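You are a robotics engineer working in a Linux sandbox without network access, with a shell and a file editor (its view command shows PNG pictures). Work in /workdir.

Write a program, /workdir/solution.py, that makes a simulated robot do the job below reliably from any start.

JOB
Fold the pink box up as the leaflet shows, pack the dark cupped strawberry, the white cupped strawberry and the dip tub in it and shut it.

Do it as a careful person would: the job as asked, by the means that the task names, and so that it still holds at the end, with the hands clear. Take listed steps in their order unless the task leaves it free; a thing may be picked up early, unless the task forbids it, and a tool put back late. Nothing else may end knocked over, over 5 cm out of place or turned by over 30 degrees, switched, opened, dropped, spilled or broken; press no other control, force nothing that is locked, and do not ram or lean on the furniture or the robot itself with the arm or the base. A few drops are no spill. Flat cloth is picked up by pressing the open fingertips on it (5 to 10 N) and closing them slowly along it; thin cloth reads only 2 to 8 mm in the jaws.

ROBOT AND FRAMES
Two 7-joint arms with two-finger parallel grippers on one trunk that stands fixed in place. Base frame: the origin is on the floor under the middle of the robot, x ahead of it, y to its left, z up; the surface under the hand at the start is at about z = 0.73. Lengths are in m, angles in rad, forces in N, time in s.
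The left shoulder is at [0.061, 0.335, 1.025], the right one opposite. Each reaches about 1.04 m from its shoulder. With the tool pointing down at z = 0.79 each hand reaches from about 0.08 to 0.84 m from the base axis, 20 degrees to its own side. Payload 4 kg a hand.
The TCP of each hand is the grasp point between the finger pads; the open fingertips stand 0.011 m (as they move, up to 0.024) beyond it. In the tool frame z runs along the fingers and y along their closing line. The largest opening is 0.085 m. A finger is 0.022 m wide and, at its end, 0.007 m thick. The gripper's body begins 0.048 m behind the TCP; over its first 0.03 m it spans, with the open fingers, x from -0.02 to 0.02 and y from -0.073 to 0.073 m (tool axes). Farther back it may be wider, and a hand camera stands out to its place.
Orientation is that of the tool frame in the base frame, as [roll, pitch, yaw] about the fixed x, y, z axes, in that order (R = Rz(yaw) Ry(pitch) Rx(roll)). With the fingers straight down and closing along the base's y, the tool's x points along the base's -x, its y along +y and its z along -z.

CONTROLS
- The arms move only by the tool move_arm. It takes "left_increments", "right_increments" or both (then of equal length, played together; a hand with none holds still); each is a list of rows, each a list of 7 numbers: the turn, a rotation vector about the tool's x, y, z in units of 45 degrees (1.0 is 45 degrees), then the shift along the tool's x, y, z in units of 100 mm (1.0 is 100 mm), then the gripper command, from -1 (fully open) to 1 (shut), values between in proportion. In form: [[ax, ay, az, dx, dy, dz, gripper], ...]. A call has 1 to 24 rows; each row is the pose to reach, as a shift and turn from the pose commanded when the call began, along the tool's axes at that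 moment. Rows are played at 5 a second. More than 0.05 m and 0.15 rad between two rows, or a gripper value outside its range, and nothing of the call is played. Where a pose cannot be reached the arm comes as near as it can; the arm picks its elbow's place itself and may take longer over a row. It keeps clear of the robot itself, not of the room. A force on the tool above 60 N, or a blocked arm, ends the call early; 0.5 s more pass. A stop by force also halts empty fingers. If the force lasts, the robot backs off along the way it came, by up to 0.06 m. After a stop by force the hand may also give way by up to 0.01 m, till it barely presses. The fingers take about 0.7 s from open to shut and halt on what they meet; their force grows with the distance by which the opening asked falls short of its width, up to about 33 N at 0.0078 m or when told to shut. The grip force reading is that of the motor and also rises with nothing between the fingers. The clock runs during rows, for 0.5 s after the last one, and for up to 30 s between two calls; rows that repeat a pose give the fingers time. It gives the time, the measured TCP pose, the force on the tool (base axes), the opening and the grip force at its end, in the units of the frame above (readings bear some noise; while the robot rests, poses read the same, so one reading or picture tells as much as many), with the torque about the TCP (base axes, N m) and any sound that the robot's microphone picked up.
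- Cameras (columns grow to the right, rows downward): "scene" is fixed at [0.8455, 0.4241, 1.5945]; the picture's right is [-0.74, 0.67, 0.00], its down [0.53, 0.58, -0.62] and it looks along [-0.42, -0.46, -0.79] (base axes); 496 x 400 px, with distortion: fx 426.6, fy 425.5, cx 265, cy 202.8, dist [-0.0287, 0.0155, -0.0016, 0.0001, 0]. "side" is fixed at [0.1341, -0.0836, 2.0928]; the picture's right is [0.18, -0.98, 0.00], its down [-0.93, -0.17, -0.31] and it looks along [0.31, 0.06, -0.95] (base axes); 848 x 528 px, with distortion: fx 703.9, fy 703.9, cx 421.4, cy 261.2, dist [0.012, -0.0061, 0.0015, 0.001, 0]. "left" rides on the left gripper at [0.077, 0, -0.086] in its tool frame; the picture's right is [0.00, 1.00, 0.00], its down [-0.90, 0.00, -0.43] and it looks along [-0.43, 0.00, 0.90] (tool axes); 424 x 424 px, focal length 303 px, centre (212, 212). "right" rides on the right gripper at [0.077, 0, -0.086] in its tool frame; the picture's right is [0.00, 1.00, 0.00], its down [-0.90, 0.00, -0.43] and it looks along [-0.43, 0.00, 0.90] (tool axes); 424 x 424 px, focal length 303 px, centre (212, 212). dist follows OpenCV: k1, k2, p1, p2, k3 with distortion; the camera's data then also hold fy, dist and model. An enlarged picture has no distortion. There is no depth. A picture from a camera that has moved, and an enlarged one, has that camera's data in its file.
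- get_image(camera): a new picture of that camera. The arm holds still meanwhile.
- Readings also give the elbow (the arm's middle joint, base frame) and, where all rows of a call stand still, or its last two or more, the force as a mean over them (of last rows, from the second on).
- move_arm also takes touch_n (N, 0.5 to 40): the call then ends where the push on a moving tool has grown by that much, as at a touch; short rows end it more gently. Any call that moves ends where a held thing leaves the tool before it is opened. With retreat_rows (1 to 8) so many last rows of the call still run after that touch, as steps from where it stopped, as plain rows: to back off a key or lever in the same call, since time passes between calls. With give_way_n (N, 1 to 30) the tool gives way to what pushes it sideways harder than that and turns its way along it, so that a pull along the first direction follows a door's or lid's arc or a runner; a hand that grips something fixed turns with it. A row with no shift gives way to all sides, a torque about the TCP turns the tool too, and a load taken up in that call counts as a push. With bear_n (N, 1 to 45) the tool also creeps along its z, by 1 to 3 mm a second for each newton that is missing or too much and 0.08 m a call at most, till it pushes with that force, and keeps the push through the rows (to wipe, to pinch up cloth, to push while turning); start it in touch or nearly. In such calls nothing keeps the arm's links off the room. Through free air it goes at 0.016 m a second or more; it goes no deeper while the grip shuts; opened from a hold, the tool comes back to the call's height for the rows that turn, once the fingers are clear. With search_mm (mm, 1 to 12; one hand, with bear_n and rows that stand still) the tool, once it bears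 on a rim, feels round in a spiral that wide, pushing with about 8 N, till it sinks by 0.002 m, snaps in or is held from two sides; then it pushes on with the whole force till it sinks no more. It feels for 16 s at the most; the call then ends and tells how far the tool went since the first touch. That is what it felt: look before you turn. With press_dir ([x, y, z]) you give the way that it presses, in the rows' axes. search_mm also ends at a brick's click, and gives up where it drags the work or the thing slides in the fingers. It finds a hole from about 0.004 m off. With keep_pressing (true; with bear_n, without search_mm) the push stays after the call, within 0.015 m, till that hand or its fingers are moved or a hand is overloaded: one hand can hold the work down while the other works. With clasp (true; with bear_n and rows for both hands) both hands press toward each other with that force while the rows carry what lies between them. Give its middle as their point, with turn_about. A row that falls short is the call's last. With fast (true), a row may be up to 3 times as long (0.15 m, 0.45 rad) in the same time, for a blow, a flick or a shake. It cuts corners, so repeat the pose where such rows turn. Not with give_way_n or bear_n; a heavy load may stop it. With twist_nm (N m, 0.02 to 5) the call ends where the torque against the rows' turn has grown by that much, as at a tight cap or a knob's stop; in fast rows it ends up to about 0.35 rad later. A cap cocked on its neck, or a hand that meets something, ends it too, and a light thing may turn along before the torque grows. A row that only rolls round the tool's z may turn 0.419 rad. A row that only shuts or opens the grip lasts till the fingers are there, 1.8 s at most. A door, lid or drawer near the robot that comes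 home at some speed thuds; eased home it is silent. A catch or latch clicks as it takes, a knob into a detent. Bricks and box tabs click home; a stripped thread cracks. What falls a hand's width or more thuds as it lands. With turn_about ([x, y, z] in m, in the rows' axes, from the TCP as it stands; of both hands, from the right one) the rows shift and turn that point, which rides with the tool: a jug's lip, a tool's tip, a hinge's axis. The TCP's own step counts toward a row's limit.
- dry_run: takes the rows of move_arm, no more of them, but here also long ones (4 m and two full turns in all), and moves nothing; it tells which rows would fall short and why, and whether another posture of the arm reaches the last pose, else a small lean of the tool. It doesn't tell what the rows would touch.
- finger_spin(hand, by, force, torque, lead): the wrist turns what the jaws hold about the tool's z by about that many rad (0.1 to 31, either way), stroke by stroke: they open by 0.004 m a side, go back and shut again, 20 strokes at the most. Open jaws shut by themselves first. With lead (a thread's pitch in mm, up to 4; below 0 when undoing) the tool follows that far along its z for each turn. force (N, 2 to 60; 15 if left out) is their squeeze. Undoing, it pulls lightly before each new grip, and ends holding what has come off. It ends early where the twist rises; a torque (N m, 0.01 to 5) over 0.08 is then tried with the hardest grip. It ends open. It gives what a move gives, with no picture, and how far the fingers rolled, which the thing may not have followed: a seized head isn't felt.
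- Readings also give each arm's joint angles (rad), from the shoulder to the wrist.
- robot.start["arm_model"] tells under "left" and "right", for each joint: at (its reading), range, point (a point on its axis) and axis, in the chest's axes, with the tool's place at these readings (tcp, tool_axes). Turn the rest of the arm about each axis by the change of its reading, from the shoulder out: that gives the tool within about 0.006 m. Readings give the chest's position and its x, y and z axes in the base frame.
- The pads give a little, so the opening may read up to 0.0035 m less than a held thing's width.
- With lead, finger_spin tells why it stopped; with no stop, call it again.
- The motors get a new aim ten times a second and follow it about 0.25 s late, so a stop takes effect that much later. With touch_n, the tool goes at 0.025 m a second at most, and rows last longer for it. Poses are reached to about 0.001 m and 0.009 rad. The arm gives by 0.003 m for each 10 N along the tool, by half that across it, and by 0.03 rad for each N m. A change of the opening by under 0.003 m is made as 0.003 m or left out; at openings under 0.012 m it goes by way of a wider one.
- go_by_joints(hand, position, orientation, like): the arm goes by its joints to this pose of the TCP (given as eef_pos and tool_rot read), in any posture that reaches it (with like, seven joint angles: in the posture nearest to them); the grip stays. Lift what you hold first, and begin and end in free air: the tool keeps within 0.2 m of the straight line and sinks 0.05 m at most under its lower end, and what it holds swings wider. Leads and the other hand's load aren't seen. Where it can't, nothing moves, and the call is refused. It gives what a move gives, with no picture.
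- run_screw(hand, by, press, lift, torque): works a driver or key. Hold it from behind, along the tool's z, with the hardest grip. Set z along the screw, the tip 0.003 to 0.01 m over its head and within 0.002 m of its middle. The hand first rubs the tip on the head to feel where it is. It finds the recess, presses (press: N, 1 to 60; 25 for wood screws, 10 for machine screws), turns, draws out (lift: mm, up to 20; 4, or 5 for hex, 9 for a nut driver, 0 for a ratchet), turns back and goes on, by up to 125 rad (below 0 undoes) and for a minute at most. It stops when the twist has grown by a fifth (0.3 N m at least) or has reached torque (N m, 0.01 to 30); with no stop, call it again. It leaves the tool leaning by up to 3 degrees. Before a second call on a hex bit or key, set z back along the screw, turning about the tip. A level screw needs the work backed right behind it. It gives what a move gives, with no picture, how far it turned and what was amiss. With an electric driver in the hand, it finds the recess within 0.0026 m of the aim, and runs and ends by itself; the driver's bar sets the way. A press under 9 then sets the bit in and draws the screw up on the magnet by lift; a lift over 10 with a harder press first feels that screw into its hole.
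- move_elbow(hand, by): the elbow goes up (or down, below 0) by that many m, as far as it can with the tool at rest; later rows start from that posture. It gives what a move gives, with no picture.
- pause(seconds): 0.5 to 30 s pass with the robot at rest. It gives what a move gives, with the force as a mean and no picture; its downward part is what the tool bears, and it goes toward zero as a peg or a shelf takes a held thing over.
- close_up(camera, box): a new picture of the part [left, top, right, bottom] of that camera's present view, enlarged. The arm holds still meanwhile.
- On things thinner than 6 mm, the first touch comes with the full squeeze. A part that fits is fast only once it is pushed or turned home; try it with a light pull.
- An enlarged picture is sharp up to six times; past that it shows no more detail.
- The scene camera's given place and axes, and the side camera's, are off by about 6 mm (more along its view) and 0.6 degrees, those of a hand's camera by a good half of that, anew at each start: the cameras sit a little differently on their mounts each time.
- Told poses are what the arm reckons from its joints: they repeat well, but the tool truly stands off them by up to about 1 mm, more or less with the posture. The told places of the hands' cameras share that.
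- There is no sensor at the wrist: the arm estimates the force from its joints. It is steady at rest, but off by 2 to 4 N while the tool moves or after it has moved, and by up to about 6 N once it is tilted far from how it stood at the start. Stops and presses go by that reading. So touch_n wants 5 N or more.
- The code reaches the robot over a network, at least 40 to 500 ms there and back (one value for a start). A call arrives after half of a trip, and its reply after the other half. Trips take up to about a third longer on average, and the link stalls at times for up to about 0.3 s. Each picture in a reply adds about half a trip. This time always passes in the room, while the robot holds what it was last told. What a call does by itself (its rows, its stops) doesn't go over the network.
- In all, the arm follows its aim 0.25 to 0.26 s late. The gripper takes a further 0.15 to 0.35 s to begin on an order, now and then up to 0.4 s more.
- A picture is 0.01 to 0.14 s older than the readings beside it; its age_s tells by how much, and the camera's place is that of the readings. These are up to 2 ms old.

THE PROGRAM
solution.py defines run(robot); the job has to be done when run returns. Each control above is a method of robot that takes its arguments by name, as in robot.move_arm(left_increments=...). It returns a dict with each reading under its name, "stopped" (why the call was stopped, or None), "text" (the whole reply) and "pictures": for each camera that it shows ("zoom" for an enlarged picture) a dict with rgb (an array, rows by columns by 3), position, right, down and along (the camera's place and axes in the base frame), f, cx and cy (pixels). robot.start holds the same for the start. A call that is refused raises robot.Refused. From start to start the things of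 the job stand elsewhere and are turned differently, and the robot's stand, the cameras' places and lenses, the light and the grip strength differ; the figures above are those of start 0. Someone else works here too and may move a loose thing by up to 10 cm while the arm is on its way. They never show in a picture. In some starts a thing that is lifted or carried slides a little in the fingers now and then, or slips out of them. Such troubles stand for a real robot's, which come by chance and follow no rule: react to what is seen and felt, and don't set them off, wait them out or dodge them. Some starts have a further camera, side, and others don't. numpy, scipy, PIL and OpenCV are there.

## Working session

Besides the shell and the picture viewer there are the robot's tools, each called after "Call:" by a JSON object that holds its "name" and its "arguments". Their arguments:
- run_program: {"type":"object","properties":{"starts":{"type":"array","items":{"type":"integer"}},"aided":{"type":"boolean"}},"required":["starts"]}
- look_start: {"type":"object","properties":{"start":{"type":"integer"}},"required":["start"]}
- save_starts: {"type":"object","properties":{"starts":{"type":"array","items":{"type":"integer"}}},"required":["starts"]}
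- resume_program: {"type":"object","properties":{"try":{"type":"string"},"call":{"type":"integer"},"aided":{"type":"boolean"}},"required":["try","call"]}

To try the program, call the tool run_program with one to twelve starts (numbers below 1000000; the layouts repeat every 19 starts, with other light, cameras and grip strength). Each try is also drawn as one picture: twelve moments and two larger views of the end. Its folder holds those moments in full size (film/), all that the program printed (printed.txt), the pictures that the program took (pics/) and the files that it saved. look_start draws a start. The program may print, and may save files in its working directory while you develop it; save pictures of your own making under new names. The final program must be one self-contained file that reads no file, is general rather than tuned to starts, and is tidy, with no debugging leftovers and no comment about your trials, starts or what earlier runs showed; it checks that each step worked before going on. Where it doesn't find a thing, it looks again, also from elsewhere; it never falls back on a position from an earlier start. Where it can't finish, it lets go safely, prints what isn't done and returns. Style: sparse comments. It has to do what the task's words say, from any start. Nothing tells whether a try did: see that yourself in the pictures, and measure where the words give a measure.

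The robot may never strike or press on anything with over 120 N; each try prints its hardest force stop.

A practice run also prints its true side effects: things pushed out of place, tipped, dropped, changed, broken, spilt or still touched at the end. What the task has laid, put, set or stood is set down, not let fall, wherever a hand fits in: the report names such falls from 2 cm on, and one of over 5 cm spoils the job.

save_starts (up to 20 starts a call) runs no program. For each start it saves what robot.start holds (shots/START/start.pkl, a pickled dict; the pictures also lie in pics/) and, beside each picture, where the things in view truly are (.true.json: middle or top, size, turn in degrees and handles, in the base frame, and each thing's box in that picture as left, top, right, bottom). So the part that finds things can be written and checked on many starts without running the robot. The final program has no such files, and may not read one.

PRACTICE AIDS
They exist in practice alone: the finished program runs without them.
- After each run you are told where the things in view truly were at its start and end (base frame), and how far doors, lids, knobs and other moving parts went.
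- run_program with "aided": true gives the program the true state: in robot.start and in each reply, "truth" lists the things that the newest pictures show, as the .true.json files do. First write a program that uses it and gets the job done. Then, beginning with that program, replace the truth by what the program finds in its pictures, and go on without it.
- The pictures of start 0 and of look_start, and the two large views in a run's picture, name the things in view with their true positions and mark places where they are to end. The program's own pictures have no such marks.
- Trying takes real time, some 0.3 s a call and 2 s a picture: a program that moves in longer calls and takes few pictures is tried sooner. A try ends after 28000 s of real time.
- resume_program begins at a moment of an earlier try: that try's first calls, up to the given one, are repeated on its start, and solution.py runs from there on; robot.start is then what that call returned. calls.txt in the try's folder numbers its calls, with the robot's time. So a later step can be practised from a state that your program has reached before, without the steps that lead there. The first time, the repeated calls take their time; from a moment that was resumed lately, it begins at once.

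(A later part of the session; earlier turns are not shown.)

```bash
cd /workdir && sed -n 820,1194p dev/final.py
```

```text
            across = vec(-su * sind(20), cosd(20), 0)
            rear = turn(-lean[1], lean[0]) @ across * w
            d = min(deepest, rear[1] * sind(wall + lid) - rear[2] * cosd(wall + lid) - 1.5)
            v, z = on_lid(wall, lid, 102, d)
            corner = -across[:2] * w / 2 - vec(su * cosd(20), sind(20)) * 11
            poses[h] = box.pose((su * u, v - ahead, z), 360 + su * 20, lean, w, corner)
            if u > 95:
                poses[h] = in_reach(h, poses[h])
        return poses

    def rising(a):
        u, w = np.interp(a, (60, 80), (81, 79.5)), np.interp(a, (45, 60, 75), (70, 46, 31))
        return at(a, np.interp(a, (45, 60, 80), (19, 21, 30)), u, w)

    def move(poses, step):
        arms.both(poses, step)
        return sum(arms.force(h)[2] for h in HANDS)

    arms.go(215, **at(wall, lid, 128, 80, 0, 18))
    move([at(wall, lid, 81, 80, 0, 18)] * 2, 5)
    free = move([rising(a) for a in range(50, 81, 5) if a > wall or a == 80], 12)
    entering = move([at(83, 34, 79.5, 31, 1), at(86, 38, 79.5, 31, 3), at(88, 42, 79.5, 31, 4),
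                     at(90, 46, 80, 31, 6), at(90, 49, 81, 31, 7)], 6)
    lid = 42
    # A wing that meets the top of a side wall pushes the hands up.
    if entering < free + 14:
        move([at(90, 52, 84, 31, 8), at(90, 56, 87, 31, 9)] + [at(90, 60, 91, 31, 9)] * 2, 6)
        lid = 54
    move([at(90, lid, 100, 44, 9, 12), at(90, lid, 130, 44, 9, 12)], 6)


def shut_lid(arms, box, lid):
    """The left hand lowers the lid while the right bends the flap in behind the front wall. True if it goes home."""
    def top(lid, deep=0.0):
        return box.pose((0, *on_lid(90, lid, 105, deep - 1.5 - 22 * max(0, sind(lid - 70)))), 90, (0, 20), off=(0, -11))

    def front(lid, flap, gap=1.5):
        s, d = (turn(z=flap) @ (np.interp(lid, (74, 80), (26, 14)), -gap, 0))[:2]
        return box.pose((0, *on_lid(90, lid, 143.2 + s, d)), 270, (0, -25), off=(0, 11))

    lid = np.clip(lid, 68, 76)
    way = np.r_[np.linspace(lid, 80, 7), 80]
    arms.go(190, left=top(50), right=front(lid, 55, 30))
    arms.move(step=5, left=[top(a) for a in (55, 60, 64, lid, lid)])
    arms.move(step=7, right=[front(lid, a) for a in (55, 70, 85, 100, 108, 108)])
    arms.move(step=8, left=[top(a) for a in way], right=[front(a, np.interp(a, (74, 80), (108, 102))) for a in way])
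    arms.move(step=8, right=[front(80, 102, 40)])
    home = arms.force('left')[2] < 16
    if home:
        arms.move(step=5, left=[top(a) for a in (83, 86, 90, 90)])
        arms.move(step=3, left=[top(90, 3)] * 3)
        home = arms.tip('left', box)[2] < 57
    p, R, w = arms.aim['left']
    arms.move(step=5, left=[(p + (0, 0, 0.015), R, w)])
    arms.move(step=15, left=[top(90, -100)])
    return home


ROOM = Frame(0, 0, 0)
# Places to look from: u, v, heading of the camera, height.
BEHIND, BEFORE, OVER_BOX = (0, 130, 450, 210), (0, -110, 270, 210), (0, -30, 270, 210)
OVER_LID, BEHIND_LID = (0, 200, 450, 210), (0, 300, 450, 290)
SURVEY = ((500, -330, 270, 310), (570, -270, 340, 290), (400, -330, 250, 290), (620, -290, 290, 270),
          (440, -120, 310, 300))
# Name, finder, length and width, height of the fingertips on it, place in the box.
THINGS = (('a strawberry', find_berries, (52, 41.6), 10, (50, 14)),
          ('a strawberry', find_berries, (52, 41.6), 10, (-50, 14)),
          ('the dip tub', find_tubs, (48, 48), 14, (0, -12)))
# Ways to hold the base down: hand, place, lean, and the place that the other hand looks from.
FRONT_HOLD, BACK_HOLD = ('right', (0, -40), (0, -25), BEHIND), ('left', (0, 32), (0, 25), BEFORE)
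LID_HOLD = ('right', (26, -27), (10, -25))
LEFT_ELBOW_OUT = [-0.8, 0.65, -1.3, 1.4, 0.6, 1.5, -2.0]
RAISED = {'back': 41, 'lid': 14}
OPEN, TUCKED, SHUT = ({'back': back, 'lid': lid, 'left wing': wings, 'right wing': wings}
                      for back, lid, wings in ((45, 20, 58), (90, 60, 89), (90, 90, 89)))


class Job:
    def __init__(self, robot):
        self.robot, self.arms = robot, Arms(robot)
        self.box = self.room = self.placed = self.held_at = None
        self.angles = {}
        self.mounts = {h: np.zeros(6) for h in HANDS}

    def tries(self, what, count=4):
        yield from range(count)
        raise Stuck(what)

    def attempt(self, move, *args):
        """Runs a move; backs off and gives None if it is halted."""
        try:
            return move(*args) or False
        except Halt as why:
            print('Halted:', why)
            back_off(self.arms)
            return None

    def view(self, h, frame, spot):
        u, v, head, z = spot
        with suppress(Halt):
            self.arms.go(min(z + 40, 230), **{h: frame.pose((u, v, z), head, w=85)})
        return View(self.robot.get_image(camera=h)['pictures'][h], self.mounts[h])

    def park(self, h):
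        place, head = ((420, 420, 290), 420) if h == 'left' else ((420, -380, 300), 300)
        self.arms.go(260, **{h: ROOM.pose(place, head, w=85)})

    def find_blank(self):
        """Finds the flat blank, and with it how each hand's camera sits on its mount."""
        views = seen = [View(picture) for picture in self.robot.start['pictures'].values()]
        spots = {'left': ((0, -80, 270, 160), (0, 230, 270, 200), (0, 230, 450, 140)),
                 'right': ((0, 90, 430, 160), (0, -100, 430, 200), (0, -110, 270, 140))}
        self.box = search(views, Frame(0.48, 0.03, 0), {}, 220, range(-48, 49, 8))
        self.park('right')
        for h in HANDS:
            for _ in self.tries('the blank is not found'):
                self.mounts[h][:] = 0
                views = [self.view(h, self.box, spot) for spot in spots[h]]
                rough = search(views, self.box, {}, 112, range(-24, 25, 8))
                self.box, _, share = fit(views, rough, {}, mounts=[self.mounts[h]], spans=(16, 8, 4, 3))
                if share > 0.5:
                    seen = seen + views
                    break
                views = [views[-1], View(self.robot.get_image(camera='scene')['pictures']['scene'])]
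                self.box = search(views, Frame(0.48, 0.03, 0), {}, 220, range(-48, 49, 8))
            if h == 'left':
                self.arms.go(200, left=self.box.pose((0, 330, 210), 450, w=85))
        self.room = room_map(seen, self.box)

    def make_room(self):
        for _ in range(5):
            goal = best_place(self.room, self.box)
            if not goal:
                break
            let_go(self.arms)
            if self.attempt(slide, self.arms, self.box, goal) is not None:
                self.box = goal
            self.look('left', BEHIND)
        self.placed = self.box

    def look(self, h, spot, *guesses):
        """Finds the box anew, and measures the creases of whichever guess at their new angles fits best."""
        for n in self.tries('the box is not found again'):
            view, fits = self.view(h, self.box, spot + vec(0, 0, 0, 25 * n)), []
            for guess in guesses or [{}]:
                expected = {**self.angles, **guess}
                rough = search([view], self.box, expected, 112, range(-24, 25, 8))
                elsewhere = fit([view], rough, expected, spans=(16, 8, 4))[0]
                fits += [measure(view, place, expected, guess) for place in (self.box, elsewhere)]
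            box, angles, share = max(fits, key=lambda found: found[2])
            moved = apart(box, self.box)
            if share > 0.3:
                self.box, self.angles = box, angles
            if share > 0.45 and moved < 25 or share > 0.3 and moved < 4:
                return view

    def steady(self, h, at, lean, spot, *guesses):
        """Has h hold the card down at a place, which the other hand checks from spot."""
        for _ in self.tries('the box cannot be held down'):
            if h not in self.arms.pressing or np.linalg.norm(self.box.local(self.held_at)[:2] - at) > 8:
                let_go(self.arms)
                self.look(OTHER[h], spot, *guesses)
                if apart(self.box, self.placed) > 30 and self.angles.get('back', 0) < 6:
                    self.make_room()
                    self.look(OTHER[h], spot)
                if self.attempt(hold, self.arms, self.box, h, at, 90 if h == 'left' else 270, lean) is None:
                    let_go(self.arms)
                    continue
                self.held_at = self.box.world((*at, 0))
            self.look(OTHER[h], spot, *guesses)
            if np.linalg.norm(self.box.local(self.held_at)[:2] - at) <= 8:
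                return

    def raise_sides(self):
        for su, side in SIDES.items():
            name, held = side + ' side', ('right', (su * 15, -40), (0, -25), BEHIND)
            self.steady(*held)
            for n in self.tries(f'the {name} does not stay up'):
                flat = self.angles.get(name, 0) < 18
                self.attempt(raise_side, self.arms, self.box, 'left', su, flat * (12.5 + n), n % 2)
                self.steady(*held, {name: 90, side + ' back ear': -35, side + ' front ear': -35})
                if self.angles[name] > 88:
                    break

    def turn_ears(self):
        for h, sv, end, held in (('left', 1, 'back', FRONT_HOLD), ('right', -1, 'front', BACK_HOLD)):
            self.steady(*held)
            for su in (sv, -sv):
                side, ear = SIDES[su] + ' side', f'{SIDES[su]} {end} ear'
                for _ in self.tries(f'the {ear} does not stay in'):
                    self.attempt(turn_ear, self.arms, self.box, h, su, sv, 180 - sv * 90, -75)
                    self.steady(*held, {side: 84, ear: 90})
                    if self.angles[ear] > 60:
                        break

    def square_sides(self):
        for su in (1, -1):
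            side = SIDES[su] + ' side'
            for n in self.tries(f'the {side} does not stand upright'):
                self.attempt(nudge_side, self.arms, self.box, 'right', su, 2 * n)
                self.steady(*BACK_HOLD, {side: 91})
                if self.angles[side] > 87 - n:
                    break

    def lock_front(self):
        for n in self.tries('the front wall does not stay up'):
            self.attempt(raise_front, self.arms, self.box, 'right', 7.5 + n)
            self.steady(*BACK_HOLD, {'front': 45})
            if self.angles['front'] > 35:
                break
        for _ in self.tries('the front wall does not lock', 3):
            self.attempt(roll_front, self.arms, self.box, 'right')
            home = any(self.attempt(press_rim, self.arms, self.box, 'right') for _ in range(2))
            self.angles.update(rim=90 * home, inner=89 * home)
            self.steady(*BACK_HOLD, {'front': 89})
            if home and self.angles['front'] > 80:
                break

    def lid_angles(self, *names):
        return [max(0, self.angles.get(name, 0)) for name in ('back', 'lid', *names)]

    def open_lid(self):
        self.steady(*LID_HOLD, OVER_LID)
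        for n in self.tries('the lid does not stay up'):
            self.attempt(raise_lid, self.arms, self.box, 'left', *self.lid_angles(), 4 + n / 2)
            self.steady(*LID_HOLD, BEHIND_LID, RAISED)
            if self.angles['back'] > 26 and self.angles['back'] + self.angles['lid'] > 38:
                break

    def fold_lid(self):
        for su in (1, -1):
            wing = SIDES[su] + ' wing'
            for _ in self.tries(f'the {wing} does not stay folded'):
                self.attempt(fold_wing, self.arms, self.box, 'left', su, *self.lid_angles(wing))
                self.steady(*LID_HOLD, BEHIND_LID, {**RAISED, wing: 49})
                if self.angles[wing] > 38:
                    break
        for _ in self.tries('the flap does not stay folded'):
            if self.angles.get('flap', 0) < 68:
                self.attempt(fold_flap, self.arms, self.box, 'left', *self.lid_angles('flap'))
            self.attempt(push_lid, self.arms, self.box, 'left')
            self.steady(*LID_HOLD, BEHIND_LID, {**RAISED, 'flap': 85})
            if self.angles['flap'] >= 68 and self.angles['back'] > 33:
                break
        let_go(self.arms)

    def inside(self, thing, margin=0):
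        return (abs(self.box.local(thing.o)[:2]) < vec(95, 80) - margin).all()

    def contents(self):
        view = self.look('right', OVER_BOX)
        seen = find_berries(view, self.box, 76, 0.55) + find_tubs(view, self.box, 76)
        known = [t for t in seen if self.inside(t, 20)]
        return known + find_lumps(view, self.box, known)

    def survey(self, finder, spot):
        """The things outside the box that show at one place from two viewpoints, as prints on the leaflet do not."""
        middle = Frame(spot[0] / 1000, spot[1] / 1000 + 0.06, 0)
        seen = [t for t in finder(self.view('right', ROOM, spot), middle, 230) if not self.inside(t)]
        if not seen:
            return []
        toward = bearing(np.mean([t.o for t in seen], 0) - middle.o)
        again = finder(self.view('right', ROOM, spot + vec(cosd(toward), sind(toward), 0, 0) * 80), seen[0], 170)
        return [t for t in again if any(apart(t, other) < 6 for other in seen)]

    def grip_on(self, thing, swing):
        """The turn of the hand for a thing: across it, or along the box's wall where it lies next to that."""
        middle = bearing(thing.o - SHOULDER['right']) - 55
        yaw = thing.yaw if swing is None else middle + swing
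        if self.inside(thing, -50):
            yaw = self.box.yaw + 90 * np.argmax(abs(self.box.local(thing.o)[:2]) - (95, 80))
        return Frame(thing.x, thing.y, (yaw - middle + 90) % 180 - 90 + middle)

    def hover(self, finder, size, thing, swing):
        """Brings the open hand over a thing, looking again till it lies where it was seen. Gives grip and width."""
        for _ in range(3):
            grip = self.grip_on(thing, swing)
            found = finder(self.view('right', grip, (-25, 0, 0, 90)), grip, 45)
            if not found:
                break
            thing = min(found, key=lambda t: apart(t, grip))
            if apart(thing, grip) < 10:
                grip = self.grip_on(thing, swing)
                return grip, np.hypot(size[0] * sind(thing.yaw - grip.yaw), size[1] * cosd(thing.yaw - grip.yaw))
        return None

    def seek(self, finder, size, count):
        """Hovers over the first of count things that are still outside the box."""
        for n, spot in enumerate(SURVEY + ((self.box.x * 1000, self.box.y * 1000 - 70, 300, 290),)):
            found = self.survey(finder, spot)
            if len(found) >= (count if n < 3 else 1):
                grip = self.hover(finder, size, found[0], (0, 40, -40)[n % 3] if finder is find_tubs else None)
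                if grip:
                    return grip
        return None

    def free_place(self, wanted, taken):
        """The place in the box nearest to the wanted one where thing and fingers have room."""
        places = np.mgrid[-56:57:2, -24:27:2].reshape(2, -1).T
        gaps = [np.hypot(*((places - self.box.local(t.o)[:2]) / (53, 65)).T) for t in taken]
        room = np.min([np.ones(len(places)), *gaps], 0)
        return places[np.argmax(room - np.hypot(*(places - wanted).T) / 1000)]

    def carry(self, thing, width, z, place):
        """Takes a thing to a place in the box, or back where it stood if that is taken."""
        arms = self.arms
        grasp(arms, thing, width, z)
        try:
            for _ in self.tries('the box does not stay put'):
                box = self.box
                goal = Frame(*box.world((*place, 0))[:2], box.yaw)
                arms.go(z + 66, carrying=True, right=at_thing(goal, z + 60, width))
                arms.move(touch_n=12, carrying=True, right=[at_thing(goal, z + 42, width)])
                self.look('left', BEHIND_LID)
                if not arms.holds('right'):
                    raise Halt('the thing has slipped out of the fingers')
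                if apart(box, self.box) < 6 and abs(box.yaw - self.box.yaw) < 4:
                    break
            touched = arms.move(touch_n=12, carrying=True, right=[at_thing(goal, z + 15, width)])
            if touched and arms.tip('right', goal)[2] > z + 25:
                arms.go(z + 66, carrying=True, right=at_thing(thing, z + 15, width))
        finally:
            set_down(arms, width, z)

    def pack(self):
        contents = self.contents()
        for i, (name, finder, size, z, wanted) in enumerate(THINGS):
            before = len(contents)
            for _ in self.tries(name + ' is not in the box'):
                place = self.free_place(wanted, contents)
                grip = self.seek(finder, size, sum(t[1] is finder for t in THINGS[i:]))
                if grip:
                    self.attempt(self.carry, *grip, z, place)
                contents = self.contents()
                if len(contents) > max(before, i):
                    break

    def shut(self):
        arms, spot = self.arms, (0, -90, 270, 210)
        for _ in self.tries('the wings are not tucked in', 3):
            # The right wrist has to pass under the left upper arm.
            arms.swing('left', LEFT_ELBOW_OUT)
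            arms.go(250, right=self.box.pose((-130, -60, 250), 340))
            self.attempt(tuck_wings, arms, self.box, self.angles['back'], self.angles['lid'])
            arms.go(250, left=self.box.pose((130, 200, 250), 380))
            self.look('right', spot, TUCKED, OPEN)
            if self.angles['back'] + self.angles['lid'] > 135:
                break
            arms.go(250, right=self.box.pose((-130, -160, 250), 340))
            self.look('left', BEHIND_LID, OPEN)
        for _ in self.tries('the lid is not shut', 3):
            home = self.attempt(shut_lid, arms, self.box, self.angles['lid'])
            self.look('left', (0, 170, 450, 170), SHUT, TUCKED)
            if home and self.angles['lid'] > 86 and min(self.angles['left wing'], self.angles['right wing']) > 45:
                break


def run(robot):
    job = Job(robot)
    steps = [('find the blank', job.find_blank), ('make room', job.make_room), ('raise the sides', job.raise_sides),
             ('turn the ears in', job.turn_ears), ('set the sides upright', job.square_sides),
             ('lock the front wall', job.lock_front), ('raise the lid', job.open_lid),
             ('fold wings and flap', job.fold_lid), ('pack the box', job.pack), ('shut the box', job.shut)]
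    try:
        while steps:
            steps[0][1]()
            steps.pop(0)
    except (Stuck, Halt, ValueError, robot.Refused) as why:
        print(f'Stopped: {why}. Not done: {", ".join(name for name, _ in steps)}.')
        with suppress(Halt, robot.Refused):
            let_go(job.arms)
        back_off(job.arms)
    for h in HANDS:
        with suppress(Halt, robot.Refused):
            job.park(h)
```

```bash
cd /workdir && cat dev/sw.py dev/b.sh dev/dbg2.py dev/ed.py; ls runs | tail -20
```

```text
exec(open('/workdir/dev/clear.py').read().split("if __name__")[0])
# swivels (left/right) and least clearance by step
for d in sorted(glob.glob('/workdir/runs/'+sys.argv[1]+'*')):
    out=[]; last=None
    for t,names,pend,after in load(d):
        k=names[0].split(':')[0]; s=[round(np.degrees(swivel(h,*after[h]))) for h in SH]
        if k!=last: out.append([k,t,[],[]]); last=k
        out[-1][2].append(s[0]); out[-1][3].append(s[1])
    print(d[-15:]); print('  '+' | '.join(f'{k[:9]}{t:.0f} L{min(a)}..{max(a)} R{min(b)}..{max(b)}' for k,t,a,b in out if len(sys.argv)<3 or k in sys.argv[2].split(',')))
cd /workdir; cat dev/final.py dev/dbg2.py $1 > solution.py; python3 -m py_compile solution.py; date +%T


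import pickle, builtins
from PIL import Image
np.set_printoptions(precision=1, suppress=True, linewidth=170)
def print(*a):
    with open('log.txt','a') as f: builtins.print(*a,file=f)
    if str(a[0]).startswith(('Stopped','Halted')): builtins.print(*a)
KNOWN=('stops so far','time','left','right','chest')
def _note(self):
    for l in self.last['text'].split('\n'):
        if (not l.startswith(KNOWN) or 'hand' in l[:12]) and 'hardest press' not in l: print('   >>',self.last['time'],l[:110])
PIV={'pink box back wall':(0,76.5),'pink box front wall':(0,-76.5),'pink box left side':(-91.5,0),'pink box right side':(91.5,0)}
def true_box(truth,prev=None):
    A=[];Bq=[]
    th={t['name']:t for t in truth}
    for n,q in PIV.items():
        if n in th: A.append(q); Bq.append(th[n]['pivot'][:2])
    if 'pink box' in th: A.append((0,0)); Bq.append(th['pink box']['centre'][:2])
    for n,q in (('pink box lid',125.8),('pink box lid flap',269)):
        if n in th and abs(th[n]['pivot'][2]-0.7315)<0.002: A.append((0,q)); Bq.append(th[n]['pivot'][:2])
    if len(A)<2: return prev
    A=np.array(A)/1000;Bq=np.array(Bq); a=A-A.mean(0); b=Bq-Bq.mean(0)
    yaw=np.arctan2((a[:,0]*b[:,1]-a[:,1]*b[:,0]).sum(),(a*b).sum())
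    c=Bq.mean(0)-turn(z=np.degrees(yaw))[:2,:2]@A.mean(0)
    return Frame(c[0],c[1],np.degrees(yaw))
def snap(): pass
NAMES={'front wall':'front','wall top':'rim','inner wall':'inner','back wall':'back','lid flap':'flap','left lid wing':'left wing','right lid wing':'right wing'}
def short(n): return ''.join(w[0] for w in n.split()) if ' ' in n else n
LAST={}; NV=[0]
_view=Job.view
def view_(self,h,frame,spot):
    get=self.robot.get_image
    class R:
        def get_image(_,camera):
            r=get(camera=camera); LAST['truth']=r.get('truth'); NV[0]+=1
            pickle.dump(dict(pic=dict(r['pictures'][camera]),hand=h,truth=r.get('truth'),mount=self.mounts[h].copy(),angles=dict(self.angles),box=self.box and (self.box.x,self.box.y,self.box.yaw),time=r.get('time')),open(f'v{NV[0]:03d}.pkl','wb'))
            return r
    robot=self.robot; self.robot=R()
    try: return _view(self,h,frame,spot)
    finally: self.robot=robot
Job.view=view_
def report_(self,what,*a):
    T=LAST.get('truth') or []; head=f"{self.arms.last['time']:.0f} v{NV[0]} {what}"
    if what in('look','cal'):
        tb=true_box(T); ta={NAMES.get(t['name'][9:],t['name'][9:]):t['now'] for t in T if 'now' in t}
        e=np.r_[tb.local(self.box.o)[:2],self.box.yaw-tb.yaw] if tb else ''
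        ex=a[1] if len(a)>1 else {}
        mv=np.r_[LAST['b'].local(self.box.o)[:2],self.box.yaw-LAST['b'].yaw] if 'b' in LAST else np.zeros(3); LAST['b']=self.box
        print(head,f'{a[0]:.2f}',f'MOVED {mv}' if abs(mv).max()>5 else '','err',e,' '.join(f"{short(n)}={self.angles.get(n,0):.0f}/{ta.get(n,np.nan):.0f}" for n in PANELS if n in ex or abs(ta.get(n,self.angles.get(n,0))-self.angles.get(n,0))>4))
    elif what=='item':
        things=[t for t in T if 'straw' in t['name'] or 'dip' in t['name']]
        for f in a[0][:1]:
            if things:
                t=min(things,key=lambda t:np.linalg.norm(f.o[:2]-t['centre'][:2])); print(head,t['name'],'err',f.local(t['centre'])[:2],round((f.yaw-t['yaw'])%180-90),'step',round(apart(f,a[1]),1))
            else: print(head,f.o*1000,round(f.yaw),'step',round(apart(f,a[1]),1))
        if not a[0]: print(head,'none')
    else: print(head,*a)
_look=Job.look
def look_(self,h,spot,*g):
    r=_look(self,h,spot,*g); report_(self,'look',1,*g); return r
Job.look=look_
_go=Arms.go
def go_(self,*a,**k):
    _go(self,*a,**k)
    for h in HANDS:
        if h in k and np.linalg.norm(self.pose(h)[0]-self.aim[h][0])>0.0018: print('   trim',h,(self.pose(h)[0]-self.aim[h][0])*1000)
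Arms.go=go_
import sys
TRACK=[]; _inc=Arms.increments; PEND={}
def inc_(self,h,way):
    PEND[h]=way; PEND['before']={k:(self.pose(k),np.array(self.last[k+'_elbow'])) for k in HANDS}
    return _inc(self,h,way)
Arms.increments=inc_
def note2(self):
    _note(self)
    f=sys._getframe(1); names=[]
    while f: names.append(f.f_code.co_name+':'+str(f.f_lineno)); f=f.f_back
    names=[n for n in names if n.split(':')[0] not in('move','move_arm','both','look_','go','go_','attempt','view','view_','lower')][:2]
    with open('track.pkl','ab') as o: pickle.dump((self.last['time'],names,dict(PEND),{k:(self.pose(k),np.array(self.last[k+'_elbow'])) for k in HANDS}),o)
    PEND.clear()
    for l in self.last['text'].split('\n'):
        if 'leant' in l: builtins.print(self.last['time'],l)

_init=Arms.__init__
class Proxy:
    def __init__(s,robot,arms): s.r,s.a=robot,arms
    def __getattr__(s,k): return getattr(s.r,k)
    def move_arm(s,**k):
        s.a.last=s.r.move_arm(**k); note2(s.a); return s.a.last
def init_(self,robot):
    _init(self,robot); self.robot=Proxy(robot,self)
Arms.__init__=init_
def sub(f,a,b):
    f='/workdir/dev/'+f; s=open(f).read(); assert s.count(a)==1,(f,a,s.count(a)); open(f,'w').write(s.replace(a,b))
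084_start9515
085_start9508
086_start9508
087_start2851
087_start3802
087_start9508
087_start9511
087_start9513
087_start9516
088_start108702
088_start168176
088_start349563
088_start393452
088_start424002
088_start571913
088_start60631
088_start621097
088_start692554
088_start871168
089_start571913
```

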